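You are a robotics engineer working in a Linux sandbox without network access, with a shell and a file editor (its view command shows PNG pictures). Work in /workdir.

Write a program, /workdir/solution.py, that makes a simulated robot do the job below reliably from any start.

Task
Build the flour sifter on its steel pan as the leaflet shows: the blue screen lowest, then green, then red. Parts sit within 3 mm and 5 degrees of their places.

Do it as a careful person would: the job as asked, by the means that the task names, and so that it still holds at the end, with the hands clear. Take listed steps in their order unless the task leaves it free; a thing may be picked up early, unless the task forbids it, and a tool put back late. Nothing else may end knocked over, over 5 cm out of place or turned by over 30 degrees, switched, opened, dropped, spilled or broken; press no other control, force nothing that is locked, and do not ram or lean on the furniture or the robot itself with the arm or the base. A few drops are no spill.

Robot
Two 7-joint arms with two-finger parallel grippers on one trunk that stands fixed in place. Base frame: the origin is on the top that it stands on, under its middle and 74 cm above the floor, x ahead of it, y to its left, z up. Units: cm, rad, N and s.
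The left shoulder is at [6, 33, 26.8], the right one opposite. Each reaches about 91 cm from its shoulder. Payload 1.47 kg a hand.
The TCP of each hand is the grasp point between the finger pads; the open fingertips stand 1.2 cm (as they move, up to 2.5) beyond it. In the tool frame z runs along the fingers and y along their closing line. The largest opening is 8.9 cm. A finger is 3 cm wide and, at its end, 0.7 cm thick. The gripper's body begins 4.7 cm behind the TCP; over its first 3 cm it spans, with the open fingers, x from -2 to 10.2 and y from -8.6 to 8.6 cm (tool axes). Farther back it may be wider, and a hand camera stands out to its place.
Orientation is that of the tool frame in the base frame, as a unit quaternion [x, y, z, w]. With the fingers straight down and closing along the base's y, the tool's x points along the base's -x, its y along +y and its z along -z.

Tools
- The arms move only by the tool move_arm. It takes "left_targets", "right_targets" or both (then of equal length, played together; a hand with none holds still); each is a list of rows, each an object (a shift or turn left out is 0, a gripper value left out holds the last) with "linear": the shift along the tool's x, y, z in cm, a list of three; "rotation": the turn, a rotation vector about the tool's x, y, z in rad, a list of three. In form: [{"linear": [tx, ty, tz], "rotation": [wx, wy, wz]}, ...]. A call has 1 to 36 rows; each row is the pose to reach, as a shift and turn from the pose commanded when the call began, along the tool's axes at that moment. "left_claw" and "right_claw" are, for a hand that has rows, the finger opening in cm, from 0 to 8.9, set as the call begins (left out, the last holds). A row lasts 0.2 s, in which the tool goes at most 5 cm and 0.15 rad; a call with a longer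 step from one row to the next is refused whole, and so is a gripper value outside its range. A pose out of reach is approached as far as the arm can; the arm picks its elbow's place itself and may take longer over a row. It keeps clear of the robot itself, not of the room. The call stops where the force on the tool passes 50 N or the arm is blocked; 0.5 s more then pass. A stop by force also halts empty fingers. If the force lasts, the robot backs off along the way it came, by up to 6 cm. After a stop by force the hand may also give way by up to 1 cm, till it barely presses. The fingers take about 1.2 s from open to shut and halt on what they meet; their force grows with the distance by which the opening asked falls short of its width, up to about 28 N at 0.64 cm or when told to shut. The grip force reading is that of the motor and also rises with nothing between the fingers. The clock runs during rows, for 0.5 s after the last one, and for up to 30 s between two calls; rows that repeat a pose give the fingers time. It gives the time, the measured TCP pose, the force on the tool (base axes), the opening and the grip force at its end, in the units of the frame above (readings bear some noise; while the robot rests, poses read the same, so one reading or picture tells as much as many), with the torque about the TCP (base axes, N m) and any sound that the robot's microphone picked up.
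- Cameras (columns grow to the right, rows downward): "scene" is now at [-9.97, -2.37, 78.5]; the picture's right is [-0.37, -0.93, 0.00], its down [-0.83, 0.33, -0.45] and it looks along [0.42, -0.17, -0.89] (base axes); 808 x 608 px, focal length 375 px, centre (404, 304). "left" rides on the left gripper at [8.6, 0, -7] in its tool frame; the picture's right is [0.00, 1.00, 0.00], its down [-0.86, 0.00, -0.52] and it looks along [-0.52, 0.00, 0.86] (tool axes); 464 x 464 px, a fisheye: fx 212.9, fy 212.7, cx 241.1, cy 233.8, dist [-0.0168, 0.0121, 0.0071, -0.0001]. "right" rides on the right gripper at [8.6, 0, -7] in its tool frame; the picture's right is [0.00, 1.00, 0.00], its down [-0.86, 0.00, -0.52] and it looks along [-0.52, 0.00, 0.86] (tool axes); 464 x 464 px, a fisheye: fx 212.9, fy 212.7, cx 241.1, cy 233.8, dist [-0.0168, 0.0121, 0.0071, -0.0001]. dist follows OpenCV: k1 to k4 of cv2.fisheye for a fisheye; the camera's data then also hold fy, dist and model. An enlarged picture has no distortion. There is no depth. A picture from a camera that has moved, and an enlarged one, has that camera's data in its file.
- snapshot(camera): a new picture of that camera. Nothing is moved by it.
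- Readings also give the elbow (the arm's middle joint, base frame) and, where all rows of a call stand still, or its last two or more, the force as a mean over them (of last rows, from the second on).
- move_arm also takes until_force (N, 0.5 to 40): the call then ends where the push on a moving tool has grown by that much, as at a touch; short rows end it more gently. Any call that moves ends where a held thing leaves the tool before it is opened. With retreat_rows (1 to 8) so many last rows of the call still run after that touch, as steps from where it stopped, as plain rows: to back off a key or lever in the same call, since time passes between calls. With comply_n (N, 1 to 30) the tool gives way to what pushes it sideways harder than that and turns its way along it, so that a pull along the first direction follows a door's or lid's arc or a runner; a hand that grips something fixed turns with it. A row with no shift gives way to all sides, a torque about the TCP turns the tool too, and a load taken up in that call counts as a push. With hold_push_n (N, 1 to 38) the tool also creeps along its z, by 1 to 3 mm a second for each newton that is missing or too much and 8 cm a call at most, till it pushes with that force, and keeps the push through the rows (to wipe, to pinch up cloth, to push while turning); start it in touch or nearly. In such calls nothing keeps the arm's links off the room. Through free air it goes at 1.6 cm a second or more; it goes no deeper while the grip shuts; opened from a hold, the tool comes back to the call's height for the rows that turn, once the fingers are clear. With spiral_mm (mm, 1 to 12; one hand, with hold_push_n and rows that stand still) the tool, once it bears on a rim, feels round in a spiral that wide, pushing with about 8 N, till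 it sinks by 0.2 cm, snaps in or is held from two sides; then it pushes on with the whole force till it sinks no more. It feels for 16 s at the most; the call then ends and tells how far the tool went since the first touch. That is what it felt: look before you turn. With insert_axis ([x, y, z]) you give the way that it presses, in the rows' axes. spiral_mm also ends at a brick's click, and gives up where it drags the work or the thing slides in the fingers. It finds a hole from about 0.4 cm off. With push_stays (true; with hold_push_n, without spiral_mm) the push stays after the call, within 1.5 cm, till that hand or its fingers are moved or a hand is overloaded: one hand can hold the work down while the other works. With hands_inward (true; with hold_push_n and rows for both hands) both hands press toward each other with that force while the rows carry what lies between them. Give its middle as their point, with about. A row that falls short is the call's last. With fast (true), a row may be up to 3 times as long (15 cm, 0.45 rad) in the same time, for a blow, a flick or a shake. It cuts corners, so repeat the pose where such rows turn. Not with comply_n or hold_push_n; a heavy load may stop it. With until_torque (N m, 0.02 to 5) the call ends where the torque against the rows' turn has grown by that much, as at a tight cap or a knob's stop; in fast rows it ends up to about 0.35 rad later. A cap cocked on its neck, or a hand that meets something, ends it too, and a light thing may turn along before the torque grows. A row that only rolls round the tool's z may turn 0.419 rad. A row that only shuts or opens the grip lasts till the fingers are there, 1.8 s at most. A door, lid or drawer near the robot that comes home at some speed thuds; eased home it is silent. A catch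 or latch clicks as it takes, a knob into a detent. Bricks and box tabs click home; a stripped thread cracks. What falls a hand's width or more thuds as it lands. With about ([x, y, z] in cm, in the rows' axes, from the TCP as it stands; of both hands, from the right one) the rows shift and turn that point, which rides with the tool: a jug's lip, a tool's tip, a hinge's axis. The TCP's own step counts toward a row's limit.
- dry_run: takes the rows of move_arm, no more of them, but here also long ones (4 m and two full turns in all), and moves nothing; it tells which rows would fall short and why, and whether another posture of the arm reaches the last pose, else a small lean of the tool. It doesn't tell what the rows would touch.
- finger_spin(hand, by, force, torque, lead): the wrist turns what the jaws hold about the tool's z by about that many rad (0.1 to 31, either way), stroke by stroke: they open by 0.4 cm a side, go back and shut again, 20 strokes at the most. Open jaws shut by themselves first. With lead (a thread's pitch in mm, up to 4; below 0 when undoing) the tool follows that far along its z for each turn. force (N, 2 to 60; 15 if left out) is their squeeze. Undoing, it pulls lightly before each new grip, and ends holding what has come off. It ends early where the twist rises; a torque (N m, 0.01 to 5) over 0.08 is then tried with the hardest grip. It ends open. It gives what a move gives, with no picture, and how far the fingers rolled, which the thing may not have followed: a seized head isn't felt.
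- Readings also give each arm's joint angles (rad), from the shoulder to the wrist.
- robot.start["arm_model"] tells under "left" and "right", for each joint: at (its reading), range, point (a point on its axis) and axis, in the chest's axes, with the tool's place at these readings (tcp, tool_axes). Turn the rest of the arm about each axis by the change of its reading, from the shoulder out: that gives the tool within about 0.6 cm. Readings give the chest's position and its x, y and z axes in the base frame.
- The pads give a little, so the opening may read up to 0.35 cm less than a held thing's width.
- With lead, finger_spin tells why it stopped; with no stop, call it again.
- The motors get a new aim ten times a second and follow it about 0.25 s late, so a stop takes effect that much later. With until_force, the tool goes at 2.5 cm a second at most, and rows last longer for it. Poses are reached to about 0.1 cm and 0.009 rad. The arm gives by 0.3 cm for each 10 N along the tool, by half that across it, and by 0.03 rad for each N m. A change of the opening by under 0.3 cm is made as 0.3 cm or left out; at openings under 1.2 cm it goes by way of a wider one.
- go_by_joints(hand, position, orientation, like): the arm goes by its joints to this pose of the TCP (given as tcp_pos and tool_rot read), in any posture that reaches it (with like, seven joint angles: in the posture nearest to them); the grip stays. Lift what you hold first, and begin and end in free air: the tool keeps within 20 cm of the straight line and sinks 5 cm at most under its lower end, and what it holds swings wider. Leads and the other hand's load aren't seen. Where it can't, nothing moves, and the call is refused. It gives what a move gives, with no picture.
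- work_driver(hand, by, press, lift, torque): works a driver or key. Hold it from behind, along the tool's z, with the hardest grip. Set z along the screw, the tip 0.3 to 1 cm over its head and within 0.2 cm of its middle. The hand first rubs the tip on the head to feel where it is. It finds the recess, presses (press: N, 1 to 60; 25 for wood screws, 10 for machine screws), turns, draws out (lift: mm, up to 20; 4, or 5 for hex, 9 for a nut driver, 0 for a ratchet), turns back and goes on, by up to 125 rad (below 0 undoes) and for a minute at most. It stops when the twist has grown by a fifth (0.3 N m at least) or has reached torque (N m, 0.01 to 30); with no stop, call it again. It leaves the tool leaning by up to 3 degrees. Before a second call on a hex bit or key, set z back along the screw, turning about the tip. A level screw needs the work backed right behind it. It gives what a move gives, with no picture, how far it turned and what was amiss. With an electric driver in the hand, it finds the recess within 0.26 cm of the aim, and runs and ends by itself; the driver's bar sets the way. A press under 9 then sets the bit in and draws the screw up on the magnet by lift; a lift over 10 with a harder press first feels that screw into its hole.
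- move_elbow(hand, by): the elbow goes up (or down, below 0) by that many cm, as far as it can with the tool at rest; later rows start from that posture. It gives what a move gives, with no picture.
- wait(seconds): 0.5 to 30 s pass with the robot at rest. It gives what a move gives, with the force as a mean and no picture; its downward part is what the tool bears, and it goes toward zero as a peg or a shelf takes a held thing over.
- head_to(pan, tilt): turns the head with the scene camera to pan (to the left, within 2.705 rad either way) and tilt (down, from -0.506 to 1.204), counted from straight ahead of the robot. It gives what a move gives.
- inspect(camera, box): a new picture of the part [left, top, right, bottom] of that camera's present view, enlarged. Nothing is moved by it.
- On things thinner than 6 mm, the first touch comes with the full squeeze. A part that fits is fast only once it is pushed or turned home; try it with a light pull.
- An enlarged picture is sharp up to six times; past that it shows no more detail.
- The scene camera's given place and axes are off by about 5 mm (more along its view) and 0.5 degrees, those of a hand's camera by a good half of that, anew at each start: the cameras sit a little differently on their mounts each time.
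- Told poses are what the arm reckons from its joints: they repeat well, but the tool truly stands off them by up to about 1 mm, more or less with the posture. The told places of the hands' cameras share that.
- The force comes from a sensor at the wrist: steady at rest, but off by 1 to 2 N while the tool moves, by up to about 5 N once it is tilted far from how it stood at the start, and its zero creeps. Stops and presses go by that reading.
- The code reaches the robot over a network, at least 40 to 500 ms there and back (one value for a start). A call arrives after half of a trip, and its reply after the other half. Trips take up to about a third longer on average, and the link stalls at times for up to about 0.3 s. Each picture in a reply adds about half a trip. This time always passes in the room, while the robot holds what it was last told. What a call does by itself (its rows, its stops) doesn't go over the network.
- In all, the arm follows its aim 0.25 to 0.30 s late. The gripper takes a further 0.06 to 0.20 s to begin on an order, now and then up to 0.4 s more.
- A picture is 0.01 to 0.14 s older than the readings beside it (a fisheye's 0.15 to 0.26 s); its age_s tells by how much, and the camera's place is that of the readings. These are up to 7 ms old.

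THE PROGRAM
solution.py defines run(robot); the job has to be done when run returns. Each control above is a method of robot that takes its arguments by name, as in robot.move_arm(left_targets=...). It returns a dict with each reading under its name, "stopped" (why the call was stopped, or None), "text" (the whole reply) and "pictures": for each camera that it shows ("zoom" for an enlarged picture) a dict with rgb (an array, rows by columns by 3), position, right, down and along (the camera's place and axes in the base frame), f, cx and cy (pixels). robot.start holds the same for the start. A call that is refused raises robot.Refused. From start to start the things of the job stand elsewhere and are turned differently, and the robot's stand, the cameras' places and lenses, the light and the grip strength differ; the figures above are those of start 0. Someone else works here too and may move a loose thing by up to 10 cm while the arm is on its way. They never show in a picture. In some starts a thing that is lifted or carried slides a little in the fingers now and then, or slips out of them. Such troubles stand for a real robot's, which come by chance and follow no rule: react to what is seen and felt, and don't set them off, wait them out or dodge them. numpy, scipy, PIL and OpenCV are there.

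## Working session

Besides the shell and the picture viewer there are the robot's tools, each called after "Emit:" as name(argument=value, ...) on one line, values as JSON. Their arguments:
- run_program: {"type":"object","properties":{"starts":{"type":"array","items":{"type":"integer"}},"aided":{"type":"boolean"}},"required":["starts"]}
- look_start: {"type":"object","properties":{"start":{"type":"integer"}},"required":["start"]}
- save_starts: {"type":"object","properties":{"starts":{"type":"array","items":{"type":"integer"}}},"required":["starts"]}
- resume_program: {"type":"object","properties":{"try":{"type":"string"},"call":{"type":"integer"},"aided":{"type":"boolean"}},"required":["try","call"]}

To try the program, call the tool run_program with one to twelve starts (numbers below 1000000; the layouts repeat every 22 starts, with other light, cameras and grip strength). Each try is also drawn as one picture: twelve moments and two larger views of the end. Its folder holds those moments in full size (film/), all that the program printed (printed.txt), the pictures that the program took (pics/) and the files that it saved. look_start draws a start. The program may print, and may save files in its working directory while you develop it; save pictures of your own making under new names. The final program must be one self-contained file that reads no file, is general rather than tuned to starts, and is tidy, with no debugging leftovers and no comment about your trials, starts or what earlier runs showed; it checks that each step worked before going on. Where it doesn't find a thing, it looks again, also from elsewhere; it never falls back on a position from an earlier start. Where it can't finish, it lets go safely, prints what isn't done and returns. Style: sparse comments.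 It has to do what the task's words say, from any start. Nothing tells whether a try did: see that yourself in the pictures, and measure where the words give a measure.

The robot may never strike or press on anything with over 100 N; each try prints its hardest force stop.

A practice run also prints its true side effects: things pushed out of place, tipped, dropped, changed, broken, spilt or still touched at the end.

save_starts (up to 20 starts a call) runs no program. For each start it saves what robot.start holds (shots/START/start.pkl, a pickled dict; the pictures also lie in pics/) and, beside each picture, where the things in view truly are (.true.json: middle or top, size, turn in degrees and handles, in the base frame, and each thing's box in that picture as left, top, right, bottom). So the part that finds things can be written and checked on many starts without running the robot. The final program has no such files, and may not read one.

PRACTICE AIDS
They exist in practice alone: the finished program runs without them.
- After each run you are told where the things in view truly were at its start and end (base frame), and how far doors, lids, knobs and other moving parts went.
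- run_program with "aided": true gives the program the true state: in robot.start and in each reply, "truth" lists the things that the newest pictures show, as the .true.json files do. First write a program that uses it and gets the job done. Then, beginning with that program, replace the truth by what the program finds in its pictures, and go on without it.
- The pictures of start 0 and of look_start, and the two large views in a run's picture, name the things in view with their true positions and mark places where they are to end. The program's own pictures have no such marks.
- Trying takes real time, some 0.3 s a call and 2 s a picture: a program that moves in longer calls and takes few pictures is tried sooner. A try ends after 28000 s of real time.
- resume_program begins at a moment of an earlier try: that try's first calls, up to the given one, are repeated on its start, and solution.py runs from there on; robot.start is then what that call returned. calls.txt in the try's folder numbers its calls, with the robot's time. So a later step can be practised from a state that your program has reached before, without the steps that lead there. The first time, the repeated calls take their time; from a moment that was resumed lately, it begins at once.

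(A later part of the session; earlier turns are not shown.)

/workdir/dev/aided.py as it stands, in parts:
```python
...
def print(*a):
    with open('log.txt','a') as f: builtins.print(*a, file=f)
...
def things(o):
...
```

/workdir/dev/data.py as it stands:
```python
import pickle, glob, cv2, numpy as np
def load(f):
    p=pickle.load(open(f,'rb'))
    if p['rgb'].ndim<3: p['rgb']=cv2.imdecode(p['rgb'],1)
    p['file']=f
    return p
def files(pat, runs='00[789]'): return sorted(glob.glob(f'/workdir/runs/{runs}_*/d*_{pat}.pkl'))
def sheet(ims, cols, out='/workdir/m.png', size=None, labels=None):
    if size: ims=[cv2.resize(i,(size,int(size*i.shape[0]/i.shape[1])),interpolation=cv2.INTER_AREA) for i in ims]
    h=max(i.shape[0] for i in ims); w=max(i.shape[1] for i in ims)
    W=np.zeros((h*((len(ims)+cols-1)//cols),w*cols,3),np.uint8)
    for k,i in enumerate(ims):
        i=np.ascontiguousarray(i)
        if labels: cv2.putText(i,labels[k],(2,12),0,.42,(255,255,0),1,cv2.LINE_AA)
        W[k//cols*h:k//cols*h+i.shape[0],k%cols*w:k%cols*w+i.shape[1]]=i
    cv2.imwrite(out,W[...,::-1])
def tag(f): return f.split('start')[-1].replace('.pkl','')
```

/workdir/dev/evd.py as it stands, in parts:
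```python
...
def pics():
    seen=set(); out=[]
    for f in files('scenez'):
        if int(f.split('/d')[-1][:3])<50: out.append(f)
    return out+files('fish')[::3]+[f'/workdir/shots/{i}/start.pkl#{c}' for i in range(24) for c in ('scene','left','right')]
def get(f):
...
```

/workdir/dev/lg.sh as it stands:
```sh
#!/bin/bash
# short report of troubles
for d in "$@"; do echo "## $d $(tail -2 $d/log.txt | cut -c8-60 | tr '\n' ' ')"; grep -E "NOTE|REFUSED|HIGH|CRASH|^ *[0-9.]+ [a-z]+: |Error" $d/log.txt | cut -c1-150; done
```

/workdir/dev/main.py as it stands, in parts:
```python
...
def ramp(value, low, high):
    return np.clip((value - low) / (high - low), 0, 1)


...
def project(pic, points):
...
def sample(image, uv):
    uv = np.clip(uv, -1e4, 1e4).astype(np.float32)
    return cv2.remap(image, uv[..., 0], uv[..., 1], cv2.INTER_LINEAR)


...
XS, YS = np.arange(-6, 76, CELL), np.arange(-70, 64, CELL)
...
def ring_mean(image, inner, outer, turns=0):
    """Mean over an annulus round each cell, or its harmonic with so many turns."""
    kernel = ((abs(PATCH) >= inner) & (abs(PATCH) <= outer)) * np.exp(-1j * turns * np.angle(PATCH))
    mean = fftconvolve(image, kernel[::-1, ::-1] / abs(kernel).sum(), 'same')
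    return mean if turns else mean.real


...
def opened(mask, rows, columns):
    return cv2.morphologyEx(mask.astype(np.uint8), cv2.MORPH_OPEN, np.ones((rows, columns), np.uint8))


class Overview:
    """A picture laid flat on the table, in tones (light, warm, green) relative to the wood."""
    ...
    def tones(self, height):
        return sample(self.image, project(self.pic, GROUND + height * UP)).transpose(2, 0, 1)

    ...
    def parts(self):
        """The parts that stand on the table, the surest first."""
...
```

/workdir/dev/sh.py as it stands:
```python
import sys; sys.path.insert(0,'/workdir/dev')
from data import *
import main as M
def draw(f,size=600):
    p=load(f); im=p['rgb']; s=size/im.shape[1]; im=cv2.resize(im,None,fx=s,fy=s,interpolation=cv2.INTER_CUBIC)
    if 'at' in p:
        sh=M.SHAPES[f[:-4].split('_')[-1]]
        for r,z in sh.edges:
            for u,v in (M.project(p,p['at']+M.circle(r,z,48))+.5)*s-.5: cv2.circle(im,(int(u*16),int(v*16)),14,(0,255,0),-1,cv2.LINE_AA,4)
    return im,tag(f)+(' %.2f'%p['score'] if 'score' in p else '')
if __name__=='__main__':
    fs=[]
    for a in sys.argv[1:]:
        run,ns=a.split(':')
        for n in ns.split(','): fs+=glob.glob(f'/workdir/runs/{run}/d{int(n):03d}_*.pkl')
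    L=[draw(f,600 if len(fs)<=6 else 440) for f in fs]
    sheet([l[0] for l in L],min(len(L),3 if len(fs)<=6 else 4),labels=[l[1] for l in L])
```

Emit:
run_program(starts=[62,53,64,65,66,67], aided=true)

```text
start 62: the program ran to its end; ended at 344 s after 221 calls; force stops 0; side effects: none; picture: runs/014_start62/film.png
truly, at the start (base frame, cm): sifter pan middle [35.2, -17.6, 1.8], turned -63.0 degrees; sieve frame middle [23.0, 1.9, 2.0], turned -121.0 degrees; fine screen middle [42.7, -31.5, 1.1], turned -83.0 degrees; sweeper middle [34.5, 6.1, 0.8], turned -131.0 degrees; sieve frame middle [11.3, -15.0, 2.0], turned -72.0 degrees; medium screen middle [23.2, -13.1, 1.1], turned 7.0 degrees; sweeper middle [42.7, -44.4, 0.8], turned -129.0 degrees; sieve frame middle [46.9, 17.2, 2.0], turned 87.0 degrees; coarse screen middle [26.7, -33.5, 1.1], turned 6.0 degrees; sweeper middle [40.0, -5.1, 0.8], turned 170.0 degrees; sifter lid middle [48.2, -19.4, 1.5], turned -92.0 degrees; flour sifter leaflet middle [64.3, -10.2, 13.3], turned -89.0 degrees; spindle middle [41.5, 27.8, 8.1], turned -90.0 degrees; spindle holder middle [41.5, 27.8, 1.5], turned -90.0 degrees
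truly, at the end (base frame, cm): sifter pan middle [35.2, -17.6, 1.8], turned -63.0 degrees; sieve frame middle [35.3, -17.6, 4.9], turned -140.0 degrees; fine screen middle [35.2, -17.5, 5.0], turned -68.0 degrees; sweeper middle [34.7, -17.8, 11.7], turned -146.0 degrees; sieve frame middle [35.4, -17.4, 11.5], turned -57.0 degrees; medium screen middle [35.2, -17.5, 8.3], turned 7.0 degrees; sweeper middle [35.3, -18.2, 5.1], turned -82.0 degrees; sieve frame middle [35.3, -17.5, 8.2], turned 56.0 degrees; coarse screen middle [35.3, -17.4, 11.6], turned 36.0 degrees; sweeper middle [34.5, -17.3, 8.4], turned 170.0 degrees; sifter lid middle [35.3, -17.5, 14.3], turned -92.0 degrees

start 53: the program ran to its end; ended at 398 s after 229 calls; force stops 0; side effects: none; picture: runs/014_start53/film.png
truly, at the start (base frame, cm): sifter pan middle [35.2, -4.0, 1.8], turned -88.0 degrees; sieve frame middle [21.3, 0.8, 2.0], turned -154.0 degrees; fine screen middle [47.4, -26.3, 1.1], turned -180.0 degrees; sweeper middle [46.0, 26.1, 0.8], turned -96.0 degrees; sieve frame middle [20.7, -11.5, 2.0], turned 85.0 degrees; medium screen middle [35.1, 13.9, 1.1], turned -98.0 degrees; sweeper middle [32.5, -14.5, 0.8], turned -58.0 degrees; sieve frame middle [23.2, 26.5, 2.0], turned 97.0 degrees; coarse screen middle [27.7, -35.8, 1.1], turned -70.0 degrees; sweeper middle [47.2, 11.0, 0.8], turned -140.0 degrees; sifter lid middle [46.6, -5.9, 1.5], turned 177.0 degrees; flour sifter leaflet middle [63.4, -3.0, 13.3], turned -90.0 degrees; light switch rocker middle [73.4, -55.0, 45.3], turned to 7.0 degrees (shut -7.0, open 7.0); spindle middle [41.5, 37.8, 8.1], turned -90.0 degrees; spindle holder middle [41.5, 37.8, 1.5], turned -90.0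 degrees
truly, at the end (base frame, cm): sifter pan middle [35.2, -4.0, 1.8], turned -88.0 degrees; sieve frame middle [35.3, -4.0, 4.9], turned -166.0 degrees; fine screen middle [35.3, -4.1, 5.0], turned -180.0 degrees; sweeper middle [34.9, -4.7, 8.4], turned -112.0 degrees; sieve frame middle [35.3, -4.0, 8.2], turned 98.0 degrees; medium screen middle [35.2, -4.0, 8.3], turned -118.0 degrees; sweeper middle [36.0, -4.0, 11.7], turned 6.0 degrees; sieve frame middle [35.3, -4.1, 11.5], turned 69.0 degrees; coarse screen middle [35.3, -4.1, 11.6], turned -25.0 degrees; sweeper middle [34.8, -4.6, 5.1], turned -141.0 degrees; sifter lid middle [35.2, -4.0, 14.3], turned 178.0 degrees
truly, parts that move: light switch rocker turns from -7 (shut) to 7 (open) degrees: 7 at the start, 7 to 7 on the way, 7 at the end

start 64: the program ran to its end; ended at 362 s after 207 calls; force stops 0; side effects: none; picture: runs/014_start64/film.png
truly, at the start (base frame, cm): sifter pan middle [31.3, 0.7, 1.8], turned 2.0 degrees; sieve frame middle [13.8, 9.7, 2.0], turned 166.0 degrees; fine screen middle [38.5, -10.5, 1.1], turned -90.0 degrees; sweeper middle [55.8, 31.6, 0.8], turned -16.0 degrees; sieve frame middle [27.2, -13.4, 2.0], turned -167.0 degrees; medium screen middle [34.1, 15.2, 1.1], turned -87.0 degrees; sweeper middle [53.1, -30.6, 0.8], turned -151.0 degrees; sieve frame middle [33.0, 27.3, 2.0], turned -165.0 degrees; coarse screen middle [32.1, -28.9, 1.1], turned -102.0 degrees; sweeper middle [41.2, 5.2, 0.8], turned 165.0 degrees; sifter lid middle [48.5, -5.0, 1.5], turned -90.0 degrees; flour sifter leaflet middle [63.4, 2.0, 13.3], turned -90.0 degrees; light switch rocker middle [73.4, -50.0, 45.3], turned to 7.0 degrees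 (shut -7.0, open 7.0)
truly, at the end (base frame, cm): sifter pan middle [31.3, 0.7, 1.8], turned 2.0 degrees; sieve frame middle [31.3, 0.7, 4.9], turned 148.0 degrees; fine screen middle [31.4, 0.7, 5.0], turned -45.0 degrees; sweeper middle [31.1, 0.0, 11.7], turned -112.0 degrees; sieve frame middle [31.4, 0.7, 8.2], turned -168.0 degrees; medium screen middle [31.4, 0.7, 8.3], turned -87.0 degrees; sweeper middle [31.2, 0.0, 8.4], turned -105.0 degrees; sieve frame middle [31.4, 0.6, 11.5], turned 161.0 degrees; coarse screen middle [31.4, 0.6, 11.6], turned -73.0 degrees; sweeper middle [30.7, 0.9, 5.1], turned 165.0 degrees; sifter lid middle [31.3, 0.7, 14.3], turned -90.0 degrees
truly, parts that move: light switch rocker turns from -7 (shut) to 7 (open) degrees: 7 at the start, 7 to 7 on the way, 7 at the end

start 65: the program ran to its end; ended at 369 s after 207 calls; force stops 0; side effects: none; picture: runs/014_start65/film.png
truly, at the start (base frame, cm): sifter pan middle [34.6, -1.4, 1.8], turned -93.0 degrees; sieve frame middle [19.7, 8.5, 2.0], turned -16.0 degrees; fine screen middle [45.7, -15.4, 1.1], turned -73.0 degrees; sweeper middle [46.7, 12.0, 0.8], turned -62.0 degrees; sieve frame middle [20.7, -5.3, 2.0], turned 164.0 degrees; medium screen middle [33.6, 10.1, 1.1], turned -75.0 degrees; sweeper middle [34.7, -13.2, 0.8], turned 2.0 degrees; sieve frame middle [30.9, 24.1, 2.0], turned 144.0 degrees; coarse screen middle [29.4, -24.5, 1.1], turned -103.0 degrees; sweeper middle [42.2, 25.1, 0.8], turned 88.0 degrees; sifter lid middle [47.9, 1.2, 1.5], turned 94.0 degrees; flour sifter leaflet middle [64.2, -4.9, 13.3], turned -89.0 degrees; spindle middle [41.5, 37.8, 8.1], turned -90.0 degrees; spindle holder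 middle [41.5, 37.8, 1.5], turned -90.0 degrees; ring burr middle [31.8, 44.0, 1.2], turned -90.0 degrees
truly, at the end (base frame, cm): sifter pan middle [34.6, -1.4, 1.8], turned -93.0 degrees; sieve frame middle [34.7, -1.5, 4.9], turned -34.0 degrees; fine screen middle [34.8, -1.4, 5.0], turned -58.0 degrees; sweeper middle [34.8, -2.2, 11.7], turned -77.0 degrees; sieve frame middle [34.7, -1.5, 8.2], turned 163.0 degrees; medium screen middle [34.6, -1.4, 8.3], turned -90.0 degrees; sweeper middle [35.5, -1.4, 5.1], turned 3.0 degrees; sieve frame middle [34.7, -1.5, 11.5], turned 115.0 degrees; coarse screen middle [34.6, -1.5, 11.6], turned -88.0 degrees; sweeper middle [35.0, -0.7, 8.4], turned 62.0 degrees; sifter lid middle [34.7, -1.4, 14.3], turned 94.0 degrees

start 66: the program ran to its end; ended at 295 s after 188 calls; force stops 2, the hardest at 62 N; side effects: none; picture: runs/014_start66/film.png
truly, at the start (base frame, cm): sifter pan middle [36.4, -22.3, 1.8], turned -92.0 degrees; sieve frame middle [11.9, -6.0, 2.0], turned -95.0 degrees; fine screen middle [34.2, -33.4, 1.1], turned -4.0 degrees; sweeper middle [43.8, 2.6, 0.8], turned 51.0 degrees; sieve frame middle [19.4, -48.2, 2.0], turned 2.0 degrees; medium screen middle [46.1, -11.7, 1.1], turned -91.0 degrees; sweeper middle [38.8, -55.5, 0.8], turned 158.0 degrees; sieve frame middle [24.8, 1.8, 2.0], turned 161.0 degrees; coarse screen middle [31.4, -45.6, 1.1], turned -91.0 degrees; sweeper middle [22.2, -23.4, 0.8], turned 32.0 degrees; sifter lid middle [46.0, -34.3, 1.5], turned -66.0 degrees; spindle middle [41.5, 17.8, 8.1], turned -90.0 degrees; flour sifter leaflet middle [63.4, -23.0, 13.3], turned -90.0 degrees; spindle holder middle [41.5, 17.8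, 1.5], turned -90.0 degrees; ring burr middle [31.8, 24.0, 1.2], turned -90.0 degrees; setting ring middle [39.5, 26.5, 0.5], turned -90.0 degrees
truly, at the end (base frame, cm): sifter pan middle [36.4, -22.3, 1.8], turned -92.0 degrees; sieve frame middle [36.5, -22.2, 8.2], turned -138.0 degrees; fine screen middle [36.5, -22.2, 5.0], turned -35.0 degrees; sweeper middle [37.1, -21.8, 8.4], turned 35.0 degrees; sieve frame middle [19.4, -48.2, 2.0], turned 2.0 degrees; medium screen middle [36.5, -22.2, 8.3], turned -91.0 degrees; sweeper middle [35.8, -22.4, 5.1], turned -161.0 degrees; sieve frame middle [36.5, -22.2, 4.9], turned 130.0 degrees; coarse screen middle [31.4, -45.6, 1.1], turned -91.0 degrees; sweeper middle [22.2, -23.4, 0.8], turned 32.0 degrees; sifter lid middle [46.0, -34.3, 1.5], turned -66.0 degrees; thumb nut middle [38.0, 33.0, 0.7], turned -90.0 degrees; cone burr middle [30.8, 32.5, 1.3], turned -90.0 degrees; crank middle [46.5, 29.8, 1.9], turned -90.0 degrees; bush middle [24.5, 33.5, 0.9], turned -90.0 degrees; setting ring middle [39.5, 26.5, 0.5], turned -90.0 degrees
CRASH

start 67: the program ran to its end; ended at 345 s after 206 calls; force stops 0; side effects: none; picture: runs/014_start67/film.png
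truly, at the start (base frame, cm): sifter pan middle [41.8, 5.8, 1.8], turned -1.0 degrees; sieve frame middle [24.6, 12.0, 2.0], turned 87.0 degrees; fine screen middle [29.6, -8.1, 1.1], turned 80.0 degrees; sweeper middle [44.7, 16.9, 0.8], turned 58.0 degrees; sieve frame middle [13.5, -13.4, 2.0], turned 167.0 degrees; medium screen middle [23.1, 26.8, 1.1], turned 49.0 degrees; sweeper middle [47.4, -19.4, 0.8], turned 119.0 degrees; sieve frame middle [42.0, 30.9, 2.0], turned -154.0 degrees; coarse screen middle [31.5, -27.7, 1.1], turned -99.0 degrees; sweeper middle [28.8, 2.4, 0.8], turned 172.0 degrees; sifter lid middle [46.6, -6.7, 1.5], turned -84.0 degrees; flour sifter leaflet middle [63.4, 2.0, 13.3], turned -90.0 degrees
truly, at the end (base frame, cm): sifter pan middle [41.8, 5.8, 1.8], turned -1.0 degrees; sieve frame middle [41.9, 5.8, 8.2], turned 86.0 degrees; fine screen middle [41.9, 5.8, 5.0], turned 95.0 degrees; sweeper middle [41.7, 6.5, 5.1], turned 102.0 degrees; sieve frame middle [41.9, 5.8, 11.5], turned 165.0 degrees; medium screen middle [41.9, 5.8, 8.3], turned 19.0 degrees; sweeper middle [41.2, 5.7, 8.4], turned -171.0 degrees; sieve frame middle [41.8, 5.8, 4.9], turned 169.0 degrees; coarse screen middle [41.9, 5.8, 11.6], turned -73.0 degrees; sweeper middle [41.2, 6.1, 11.7], turned 156.0 degrees; sifter lid middle [41.8, 5.8, 14.3], turned -99.0 degrees
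```

```bash
cd /workdir && dev/lg.sh runs/014*; sed -n '/== 6 sweeper/,$p' runs/014_start66/log.txt | cut -c1-330; tail -22 runs/014_start66/calls.txt | tr '\n' ';'
```

```text
## runs/014_start53 The sifter is built. cpu 9.5 
 292.7 sweeper: the stack is not seen where it was
## runs/014_start62 The sifter is built. cpu 8.6 
 106.2    NOTE move_arm None ["right hand out of reach, approached as far as the arm can: row 2 (row 2: the arm would meet the robot's body; short by 
 107.7 frame: the fingers missed the frame
## runs/014_start64 The sifter is built. cpu 7.5 
## runs/014_start65 The sifter is built. cpu 7.5 
## runs/014_start66  cpu 9.4 
 187.4 frame: the frame is not where it was
 209.7 frame: the frame is not where it was
 230.0 frame: the frame is not where it was
 251.3    NOTE move_arm stopped in row 21 (left hand): the force on the tool passed its limit at 62 N (the readings are from after the stop); the comm
 251.3 frame: left arm: stopped in row 21 (left hand): the force on the tool passed its limit at 62 N (the readings are from after the stop); the comm
 270.0 frame: the frame is not where it was
 293.5 frame: left arm: fell short
 295.4    NOTE move_arm stopped in row 3 (left hand): the force on the tool passed its limit at 50 N (the readings are from after the stop); the comma
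 295.4 CRASH Traceback (most recent call last):
## runs/014_start67 The sifter is built. cpu 8.6 
 144.6    NOTE move_arm None ["left hand out of reach, approached as far as the arm can: row 1 (row 1: the arm would meet the robot's body; short by 2
 144.6 green: left arm: fell short
 148.5 == 6 sweeper right grasp [44.    1.8   3.22  0.79  0.  ] put [ 36.57 -22.18  10.82   0.52   0.  ] clear 6.2 cal [ 36.47 -22.24  36.57 -22.18   0.     0.     0.     0.03  -0.05  -0.22]
 153.8    fit 28 sweeper [43.36  2.06  0.25] d [-0.63  0.2   0.03] score 0.86
 162.3    fit 29 pan [ 36.59 -22.11   6.86] d [0.02 0.01 0.03] score 0.77
 162.3    drift [0.11 0.06] true [0.1 0.1]
 162.3    fit 30 blue [ 36.49 -22.12   7.43] d [-0.1  -0.02 -0.03] score 0.60
 162.3    fit 31 sweeper [ 31.75 -24.84  12.36] d [-0.01  0.03 -0.03] score 0.72
 162.3    held [ 0.01 -0.03  0.03] o 2.03
 167.1    seat True [ 0.04  0.06 -0.06] 
 169.5    fit 32 sweeper [ 36.59 -22.1    7.92] d [0.1  0.03 0.09] score 0.73
 169.5    fit 33 pan [ 36.56 -22.13   6.8 ] d [-0.02 -0.01 -0.03] score 0.70
 169.5    drift [0.09 0.05] true [0.1 0.1]
 181.3 == 7 frame left grasp [42.27 43.62  4.5   0.26  0.  ] put [ 32.44 -22.19  14.    -1.57   0.  ] clear 3.3 cal [ 36.47 -22.24  36.56 -22.19   0.     0.     0.     0.03  -0.06  -0.22]
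 187.4    fit 34 frame [40.22 47.62 -0.69] d [-0.98  0.02 -0.69] score 0.10
 187.4 frame: the frame is not where it was
 196.2   view 35 stack [ 36.56 -22.19] red[ 32. -46.] lid[ 47. -35.] sweeper[ 22. -24.] frame[41. 48.] missing []
 196.2   leaflets (np.float64(54.60000000000005), [array([-45.2,  -2.2]), array([24.2, 63.8])]) clutter [[58.0, 33.0, 3.0], [49.0, 58.0, 3.0], [49.0, 27.0, 2.0], [42.0, 18.0, 4.0], [40.0, 27.0, 2.0], [39.0, 59.0, 2.0], [39.0, 34.0, 2.0]]
 202.8 == 7 frame left grasp [37.63 45.54  4.5   2.09  0.  ] put [ 35.5  -18.21  14.     0.26   0.  ] clear 4.3 cal [ 36.47 -22.24  36.56 -22.19   0.     0.     0.     0.03  -0.06  -0.22]
 209.7    fit 36 frame [41.2  47.7   0.01] d [0.   0.1  0.01] score 0.11
 209.7 frame: the frame is not where it was
 219.2   view 37 stack [ 36.56 -22.19] red[ 32. -46.] lid[ 47. -35.] sweeper[ 22. -24.] frame[41. 48.] missing []
 219.2   leaflets (np.float64(54.60000000000005), [array([-45.2,  -2.2]), array([24.2, 63.8])]) clutter [[58.0, 33.0, 3.0], [49.0, 58.0, 3.0], [49.0, 27.0, 2.0], [42.0, 18.0, 4.0], [40.0, 27.0, 2.0], [39.0, 59.0, 2.0], [39.0, 34.0, 2.0]]
 225.9 == 7 frame left grasp [38.29 44.69  4.5  -0.79  0.  ] put [ 32.44 -22.19  14.    -1.57   0.  ] clear 4.0 cal [ 36.47 -22.24  36.56 -22.19   0.     0.     0.     0.03  -0.06  -0.22]
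 230.0    fit 38 frame [39.15 47.55  0.17] d [-2.05 -0.05  0.17] score 0.11
 230.0 frame: the frame is not where it was
 239.0   view 39 stack [ 36.56 -22.19] red[ 32. -46.] lid[ 47. -35.] sweeper[ 22. -24.] frame[41. 48.] missing []
 239.0   leaflets (np.float64(54.60000000000005), [array([-45.2,  -2.2]), array([24.2, 63.8])]) clutter [[58.0, 33.0, 3.0], [49.0, 58.0, 3.0], [49.0, 27.0, 2.0], [42.0, 18.0, 4.0], [40.0, 27.0, 2.0], [39.0, 59.0, 2.0], [39.0, 34.0, 2.0]]
 244.9 == 7 frame left grasp [37.22 48.67  4.5  -1.83  0.  ] put [ 32.58 -21.13  14.    -1.83   0.  ] clear 2.8 cal [ 36.47 -22.24  36.56 -22.19   0.     0.     0.     0.03  -0.06  -0.22]
 251.3    NOTE move_arm stopped in row 21 (left hand): the force on the tool passed its limit at 62 N (the readings are from after the stop); the commanded pose is now the measured one []
 251.3 frame: left arm: stopped in row 21 (left hand): the force on the tool passed its limit at 62 N (the readings are from after the stop); the commanded pose is now the measured one
 260.6   view 40 stack [ 36.56 -22.19] red[ 32. -46.] lid[ 47. -35.] sweeper[ 22. -24.] frame[41. 48.] missing []
 260.6   leaflets (np.float64(54.60000000000005), [array([-45.2,  -2.2]), array([24.2, 63.8])]) clutter [[58.0, 33.0, 3.0], [49.0, 58.0, 3.0], [49.0, 27.0, 2.0], [42.0, 18.0, 4.0], [40.0, 27.0, 2.0], [39.0, 59.0, 2.0], [39.0, 34.0, 2.0]]
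 265.5 == 7 frame left grasp [43.26 44.03  4.5   0.52  0.  ] put [ 32.44 -22.19  14.    -1.57   0.  ] clear 4.1 cal [ 36.47 -22.24  36.56 -22.19   0.     0.     0.     0.03  -0.06  -0.22]
 270.0    fit 41 frame [40.83 47.27  0.52] d [-0.37 -0.33  0.52] score 0.11
 270.0 frame: the frame is not where it was
 279.2   view 42 stack [ 36.56 -22.19] red[ 32. -46.] lid[ 47. -35.] sweeper[ 22. -24.] frame[41. 48.] missing []
 279.2   leaflets (np.float64(54.60000000000005), [array([-45.2,  -2.2]), array([24.2, 63.8])]) clutter [[58.0, 33.0, 3.0], [49.0, 58.0, 3.0], [49.0, 27.0, 2.0], [42.0, 18.0, 4.0], [40.0, 27.0, 2.0], [39.0, 59.0, 2.0], [39.0, 34.0, 2.0]]
 285.8 == 7 frame left grasp [39.14 44.03  4.5   2.62  0.  ] put [ 35.5  -18.21  14.     0.26   0.  ] clear 2.9 cal [ 36.47 -22.24  36.56 -22.19   0.     0.     0.     0.03  -0.06  -0.22]
 293.5 frame: left arm: fell short
 295.4    NOTE move_arm stopped in row 3 (left hand): the force on the tool passed its limit at 50 N (the readings are from after the stop); the commanded pose is now the measured one []
 295.4 CRASH Traceback (most recent call last):
  File "solution.py", line 809, in add_part
    self.pick(plan)
    ~~~~~~~~~^^^^^^
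  File "solution.py", line 730, in pick
    arm.move(*self.approach(plan))
    ~~~~~~~~^^^^^^^^^^^^^^^^^^^^^^
  File "solution.py", line 868, in g
    r = f(s, *a, **k); after(s, r, *a); return r
  File "solution.py", line 437, in move
    raise Trouble(f"{self.side} arm: {reply['stopped'] or 'fell short'}")
<run_path>.Trouble: left arm: fell short

During handling of the above exception, another exception occurred:

Traceback (most recent call last):
  File "solution.py", line 888, in run
    try: _run(_Robot(robot))
         ~~~~^^^^^^^^^^^^^^^
  File "solution.py", line 828, in run
    job.build()
    ~~~~~~~~~^^
  File "solution.py", line 820, in build
    while self.built < len(ORDER) and self.add_part():
                                      ~~~~~~~~~~~~~^^
  File "solution.py", line 815, in add_part
    self.let_go()
    ~~~~~~~~~~~^^
  File "solution.py", line 797, in let_go
    arm.rise()
    ~~~~~~~~^^
  File "solution.py", line 468, in rise
    self.move(at_height(pose, max(pose[2], 21)), high)
    ~~~~~~~~~^^^^^^^^^^^^^^^^^^^^^^^^^^^^^^^^^^^^^^^^^
  File "solution.py", line 868, in g
    r = f(s, *a, **k); after(s, r, *a); return r
  File "solution.py", line 437, in move
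    raise Trouble(f"{self.side} arm: {reply['stopped'] or 'fell short'}")
<run_path>.Trouble: left arm: stopped in row 3 (left hand): the force on the tool passed its limit at 50 N (the readings are from after the stop); the commanded pose is now the measured one

 295.4 cpu 9.4
167 259.5 s go_by_joints;168 260.6 s head_to;169 260.6 s inspect;170 263.3 s go_by_joints;171 265.5 s go_by_joints;172 265.6 s dry_run;173 266.4 s move_arm;174 270.0 s move_arm;175 270.1 s inspect;176 271.0 s move_arm;177 273.2 s move_arm;178 275.1 s go_by_joints;179 278.2 s go_by_joints;180 279.2 s head_to;181 279.3 s inspect;182 282.8 s go_by_joints;183 285.8 s go_by_joints;184 285.9 s dry_run;185 286.7 s move_arm;186 293.5 s move_arm;187 294.3 s move_arm;188 295.4 s move_arm;
```

View /workdir/runs/014_start66/film.png

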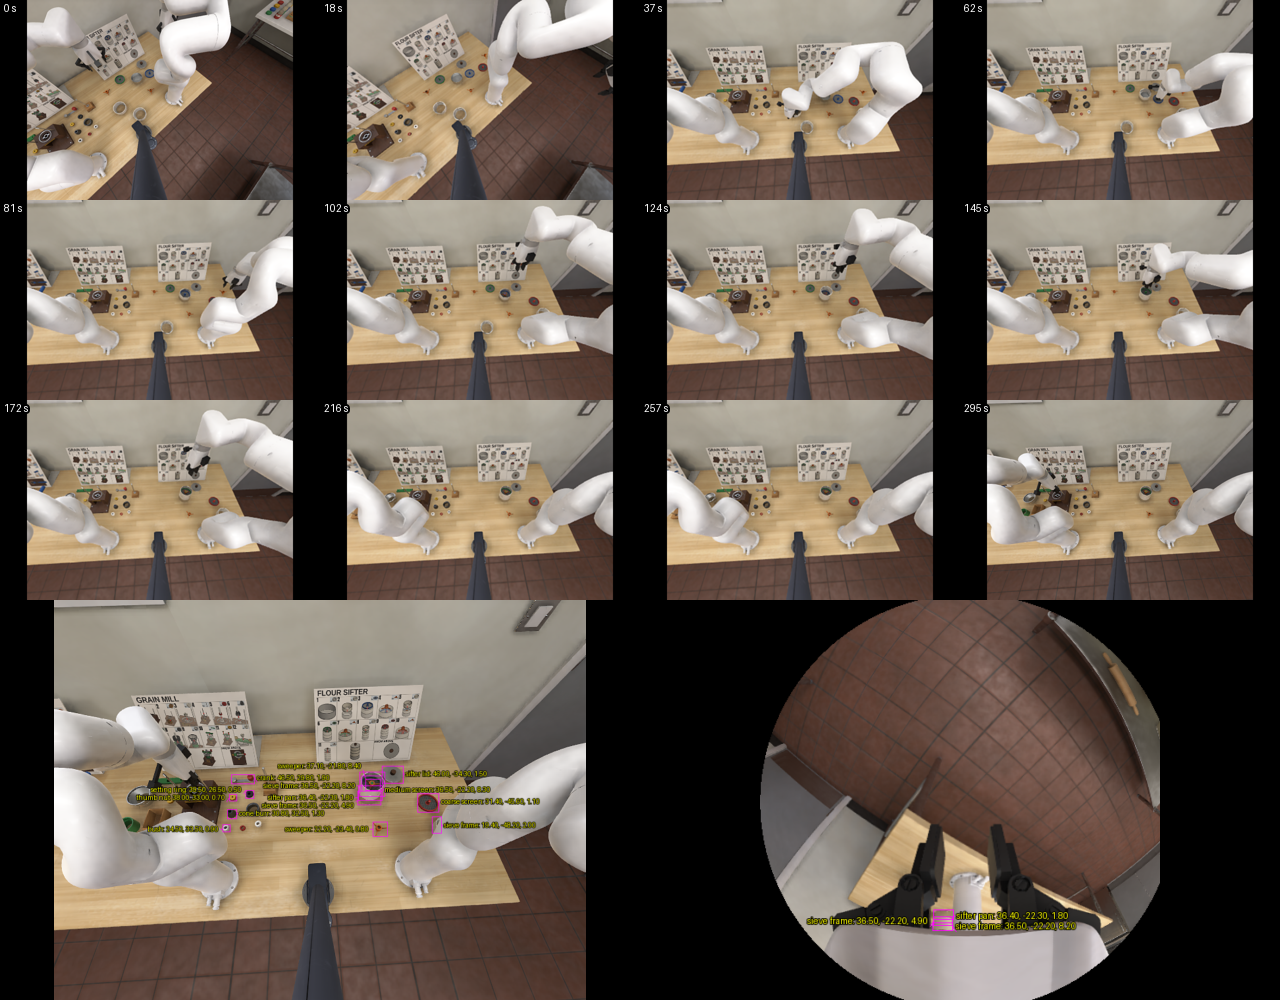

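```bash
cd /workdir && python dev/sh.py 014_start66:1,34,38 014_start53:46,47,48; grep -B7 -A3 "stack is not seen" runs/014_start53/log.txt | cut -c1-150;  grep -B3 -A1 "NOTE" runs/014_start6[27]/log.txt | cut -c26-260 | sed 's/ cal .*//'; cat dev/evd.py
```

```text
 265.9    seat True [ 0.06  0.09 -0.03] 
 268.8    fit 42 blue [35.36 -3.79 11.01] d [-0.06  0.15  0.04] score 0.64
 268.8    fit 43 pan [35.33 -3.87 10.39] d [-0.07  0.05  0.02] score 0.72
 268.8    drift [ 0.02 -0.  ] true [0. 0.]
 273.6 == 9 sweeper right grasp [ 33.82 -14.43   3.35  -1.31  -0.35] put [35.85 -3.34 14.25  0.79 -0.35] clear 3.0 cal [35.23 -3.95 35.24 -3.95 -0.06 
 281.3    fit 44 sweeper [ 32.2  -13.99   0.36] d [-1.46 -0.12 -0.04] score 0.82
 292.7    fit 45 pan [35.19 -3.9  10.02] d [-0.25 -0.13 -0.28] score 0.18
 292.7 sweeper: the stack is not seen where it was
 315.3   view 46 stack [35.24 -3.96] sweeper[ 33. -13.] missing ['lid']
 318.2   view 47 stack [35.24 -3.96] sweeper[ 33. -13.] missing ['lid']
 321.6   view 48 stack [35.24 -3.96] sweeper[ 33. -13.] lid[47. -5.] missing []
  94.0    drift [ 0.08 -0.  ] true [0.1 0. ]
  97.8 == 4 frame right grasp [  7.62 -13.93   4.5    1.31   0.  ] put [ 33.21 -13.93  10.7    0.52   0.  ] clear 4.9
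 103.3    fit 18 frame [ 11.2  -14.77   0.17] d [-0.31  0.09 -0.03] score 0.66
 106.2    NOTE move_arm None ["right hand out of reach, approached as far as the arm can: row 2 (row 2: the arm would meet the robot's body; short by 0.6 cm and 0.0 rad)"]
 107.7 frame: the fingers missed the frame

 133.7    drift [ 0.03 -0.01] true [ 0.  -0.1]
 138.1 == 5 green left grasp [23.6  26.4   3.2  -0.52  0.  ] put [41.94  5.66 10.4  -0.52  0.  ] clear 6.3
 143.1    fit 23 blue [23.59 26.5   0.19] d [-0.31  0.38 -0.01] score 0.67
 144.6    NOTE move_arm None ["left hand out of reach, approached as far as the arm can: row 1 (row 1: the arm would meet the robot's body; short by 2.7 cm and 0.0 rad)"]
 144.6 green: left arm: fell short
import sys,time,os; sys.path.insert(0,'/workdir/dev')
os.environ['OMP_NUM_THREADS']='1'; os.environ['OPENBLAS_NUM_THREADS']='1'
from data import *
from aided import things, kind
from det import *
np.set_printoptions(precision=2,suppress=True,linewidth=200)
def pics():
    seen=set(); out=[]
    for f in files('scenez'):
        if int(f.split('/d')[-1][:3])<50: out.append(f)
    return out+files('fish')[::3]+[f'/workdir/shots/{i}/start.pkl#{c}' for i in range(24) for c in ('scene','left','right')]
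def get(f):
    if '#' in f:
        import json
        a,c=f.split('#'); p=pickle.load(open(a,'rb'))['pictures'][c]
        T=[]
        for j in glob.glob(os.path.dirname(a)+'/pics/*.true.json'):
            t=json.load(open(j)); T+=t if isinstance(t,list) else t['things']
        p['truth']=T
    else: p=load(f)
    for k in ('position','right','down','along'): p[k]=np.array(p[k],float)
    return p
def one(f):
    p=get(f); T=things(p); v=Overview(p); D=v.parts(); rows=[]
    for n,at,s in D:
        m=[(np.linalg.norm(t[1][:2]-at[:2]),t[0],t[1][2]) for t in T if t[0]==n]; m=min(m) if m else (99,'',0)
        st=[t[1] for t in T if t[0]=='pan']
        tall=any(t[1][2]>1 for t in T) and st and np.linalg.norm(np.cross(st[0]+[0,0,6]-p['position'],at-p['position']))/np.linalg.norm(at-p['position'])<9
        if not tall: rows.append((f,n,at,s,m[0]<2.5))
    miss=[(f,t[0],t[1]) for t in T if t[1][2]<.3 and all(np.linalg.norm(t[1]-d[1])>2.5 or d[0]!=t[0] for d in D)]
    return rows,miss
if __name__=='__main__':
    from multiprocessing import Pool
    t=time.time(); fs=pics(); R=Pool(2).map(one,fs); print(len(fs),time.time()-t)
    pickle.dump(R,open('/tmp/det.pkl','wb'))
    rows=sum([r[0] for r in R],[]); miss=sum([r[1] for r in R],[])
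    for n in ('blue','green','red','sweeper','lid','frame','pan'):
        print(n,np.percentile([r[3] for r in rows if r[1]==n and r[4]],[0,3,15,50]),'FP',[(tag(r[0])[-22:] if '#' not in r[0] else r[0].split('shots/')[1],r[2][:2].round(),float(round(r[3],2))) for r in sorted(rows,key=lambda r:-r[3]) if r[1]==n and not r[4]][:8])
    print([(tag(m[0]),m[1],m[2][:2].round()) for m in miss if 'scenez' in m[0]])
```

View /workdir/m.png

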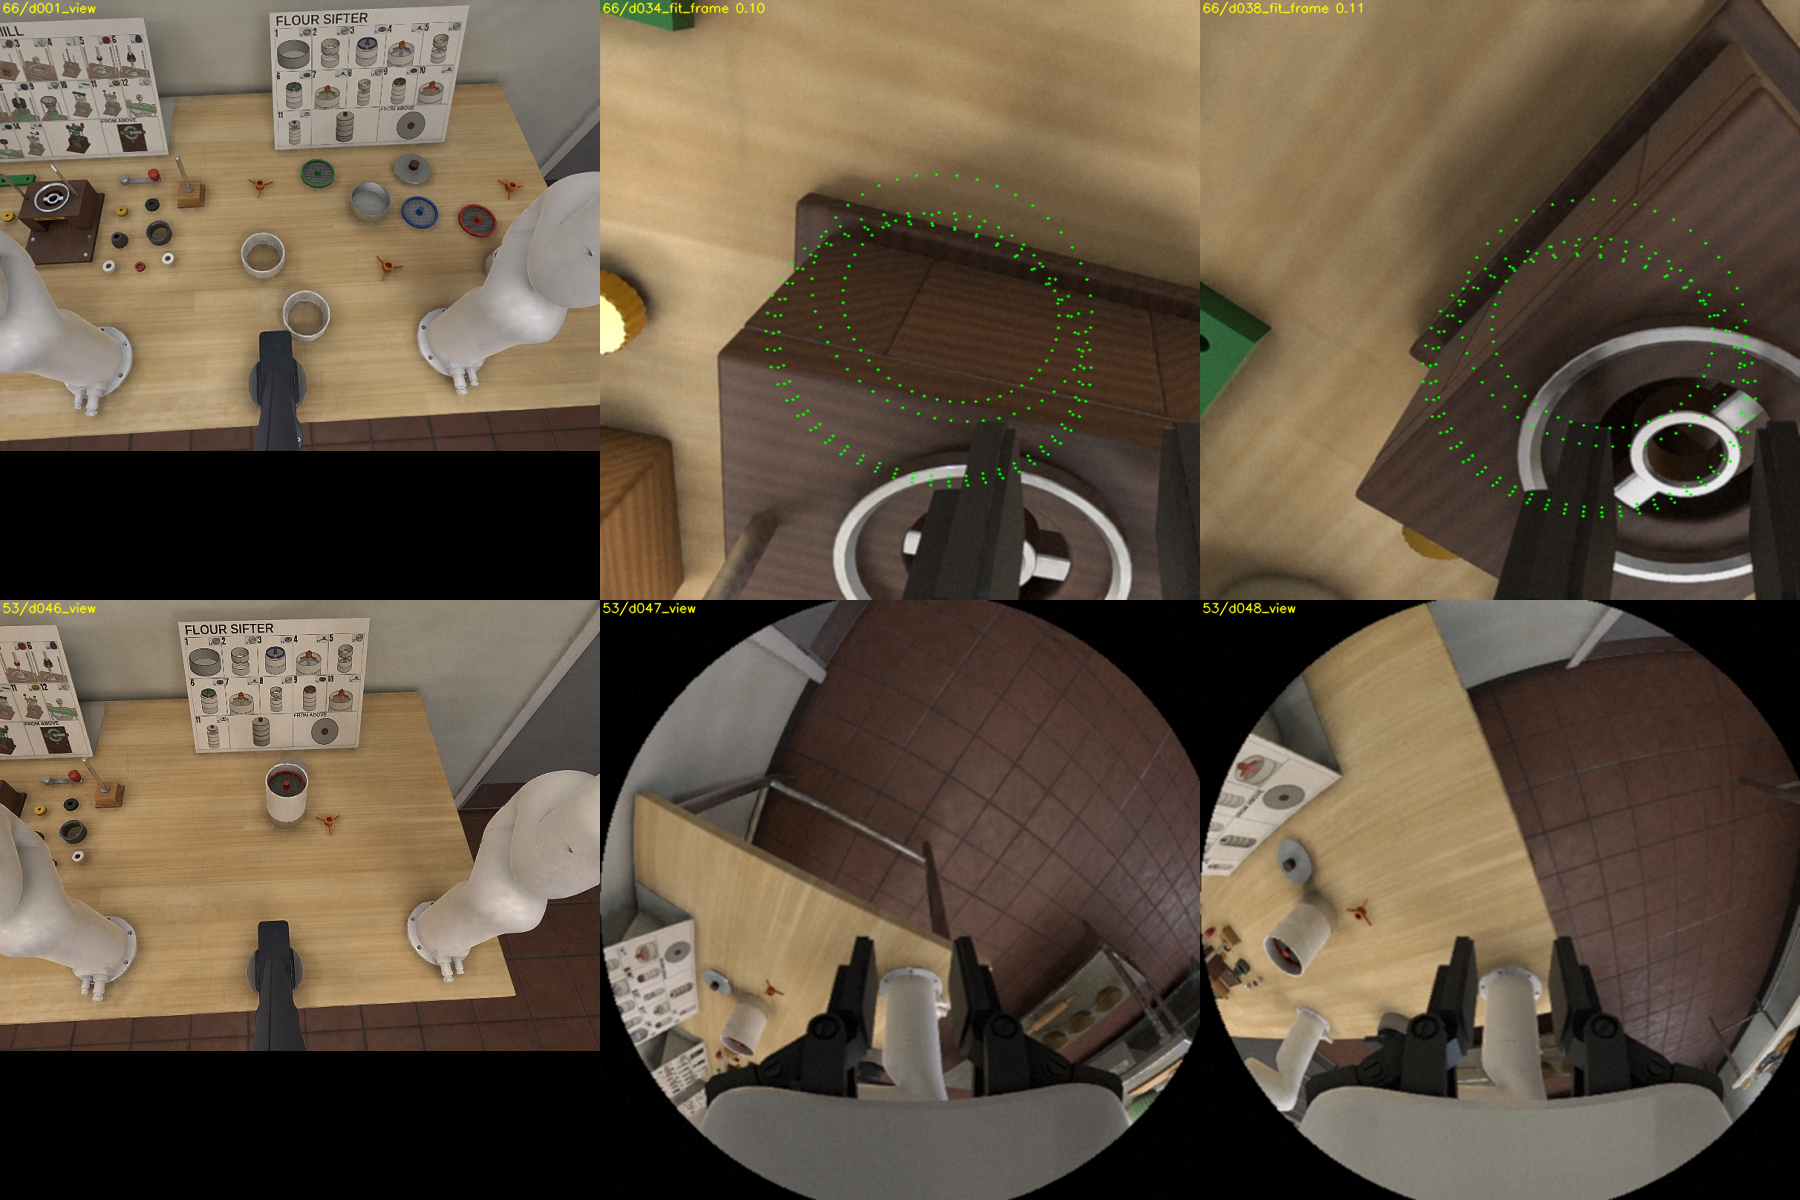

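```bash
cd /workdir/dev && cat > evd2.py <<'E'
import sys,time,os; sys.path.insert(0,'/workdir/dev')
os.environ['OMP_NUM_THREADS']='1'; os.environ['OPENBLAS_NUM_THREADS']='1'
from evd import get, pics
from data import *
from aided import things
import main as M
np.set_printoptions(precision=2,suppress=True,linewidth=200)
def one(f):
    p=get(f)
    if not p.get('truth'): return [],[]
    T=things(p); v=M.Overview(p); D=v.parts(); rows=[]
    l4=v.tones(3.8)[0]; l0=v.tones(0)[0]
    F=[M.ring_mean(l4,4.8,5.4),M.ring_mean(l4,0,3.8),M.ring_mean(M.ramp(l4,-.5,-.8),4.8,5.4),M.ring_mean(M.ramp(l4,-.7,-1.0),0,3.8),M.ring_mean(l4,3.8,4.4)]
    for d in D:
        n,at=d.name,d.at
        m=min([np.linalg.norm(t[1][:2]-at[:2]) for t in T if t[0]==n]+[99])
        st=[t[1] for t in T if t[0]=='pan']
        tall=any(t[1][2]>1 for t in T) and st and np.linalg.norm(np.cross(st[0]+[0,0,6]-p['position'],at-p['position']))/np.linalg.norm(at-p['position'])<9
        i,j=int(round((at[0]-M.XS[0])/M.CELL)),int(round((at[1]-M.YS[0])/M.CELL))
        if not tall: rows.append((f,n,at,np.array([x[i,j] for x in F]),m<2.5))
    miss=[(f,t[0],t[1]) for t in T if t[1][2]<.3 and all(np.linalg.norm(t[1]-d.at)>2.5 or d.name!=t[0] for d in D)]
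    return rows,miss
nm=lambda f: tag(f)[-16:] if '#' not in f else f.split('shots/')[1].replace('/start.pkl','')
if __name__=='__main__':
    from multiprocessing import Pool
    t=time.time(); fs=pics()+files('view','01[3-9]'); R=Pool(2).map(one,fs); print(len(fs),time.time()-t)
    rows=sum([r[0] for r in R],[]); miss=sum([r[1] for r in R],[])
    for n in ('blue','green','red','sweeper','lid','frame','pan'):
        print(n,sum(r[1]==n and r[4] for r in rows),'miss',sum(m[1]==n for m in miss),'FP',[(nm(r[0]),r[2][:2].round())+((r[3],) if n=='frame' else ()) for r in rows if r[1]==n and not r[4]][:8])
    print(np.percentile([r[3] for r in rows if r[1]=='frame' and r[4]],[0,1,5,50,95,99,100],axis=0))
E
python evd2.py; python sh.py 014_start53:45; python - <<'E'
import sys; sys.path.insert(0,'/workdir/dev')
from data import *
import main as M
ims=[]
for f in ['014_start66/d001','013_start62/d001','013_start57/d001','013_start58/d001']:
    p=load(glob.glob('/workdir/runs/'+f+'*')[0]); v=M.Overview(p)
    im=M.sample(p['rgb'],M.project(p,M.GROUND)); l,w,g=v.tones(0)
    odd=(w>.18)|(l<-.8)|(abs(g)>.2); m=M.opened(odd&v.seen,9,9)>0
    im[m]=im[m]//2+np.uint8([120,0,120]); ims.append(im[::-1,::-1])
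ims.append(cv2.imread('/workdir/m.png')[::1,:,::-1][:410,:].copy())
sheet(ims,3)
E
```

```text
206 70.75424313545227
blue 112 miss 25 FP []
green 114 miss 69 FP []
red 126 miss 73 FP []
sweeper 343 miss 250 FP []
lid 145 miss 62 FP [('0#scene', array([44., 50.])), ('16#scene', array([ 40., -44.])), ('22#scene', array([43., 51.]))]
frame 273 miss 346 FP [('21#right', array([20.,  6.]), array([-0.68, -0.24,  0.29,  0.01, -0.27])), ('66/d001_view', array([41., 48.]), array([-0.59, -0.54,  0.58,  0.26, -0.5 ])), ('66/d035_view', array([41., 48.]), array([-0.6 , -0.55,  0.59,  0.27, -0.51])), ('66/d037_view', array([41., 48.]), array([-0.6 , -0.55,  0.59,  0.27, -0.5 ])), ('66/d039_view', array([41., 48.]), array([-0.6 , -0.55,  0.58,  0.27, -0.5 ])), ('66/d040_view', array([41., 48.]), array([-0.6 , -0.55,  0.59,  0.27, -0.51])), ('66/d042_view', array([41., 48.]), array([-0.6 , -0.55,  0.59,  0.27, -0.5 ]))]
pan 103 miss 117 FP [('15#right', array([ 46., -11.]))]
[[-0.69 -0.74 -0.   -0.   -0.45]
 [-0.55 -0.7  -0.   -0.   -0.36]
 [-0.27 -0.5  -0.   -0.   -0.17]
 [-0.07 -0.28  0.    0.   -0.02]
 [ 0.01 -0.17  0.14  0.13  0.06]
 [ 0.05 -0.15  0.24  0.25  0.1 ]
 [ 0.08 -0.13  0.31  0.35  0.15]]
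```

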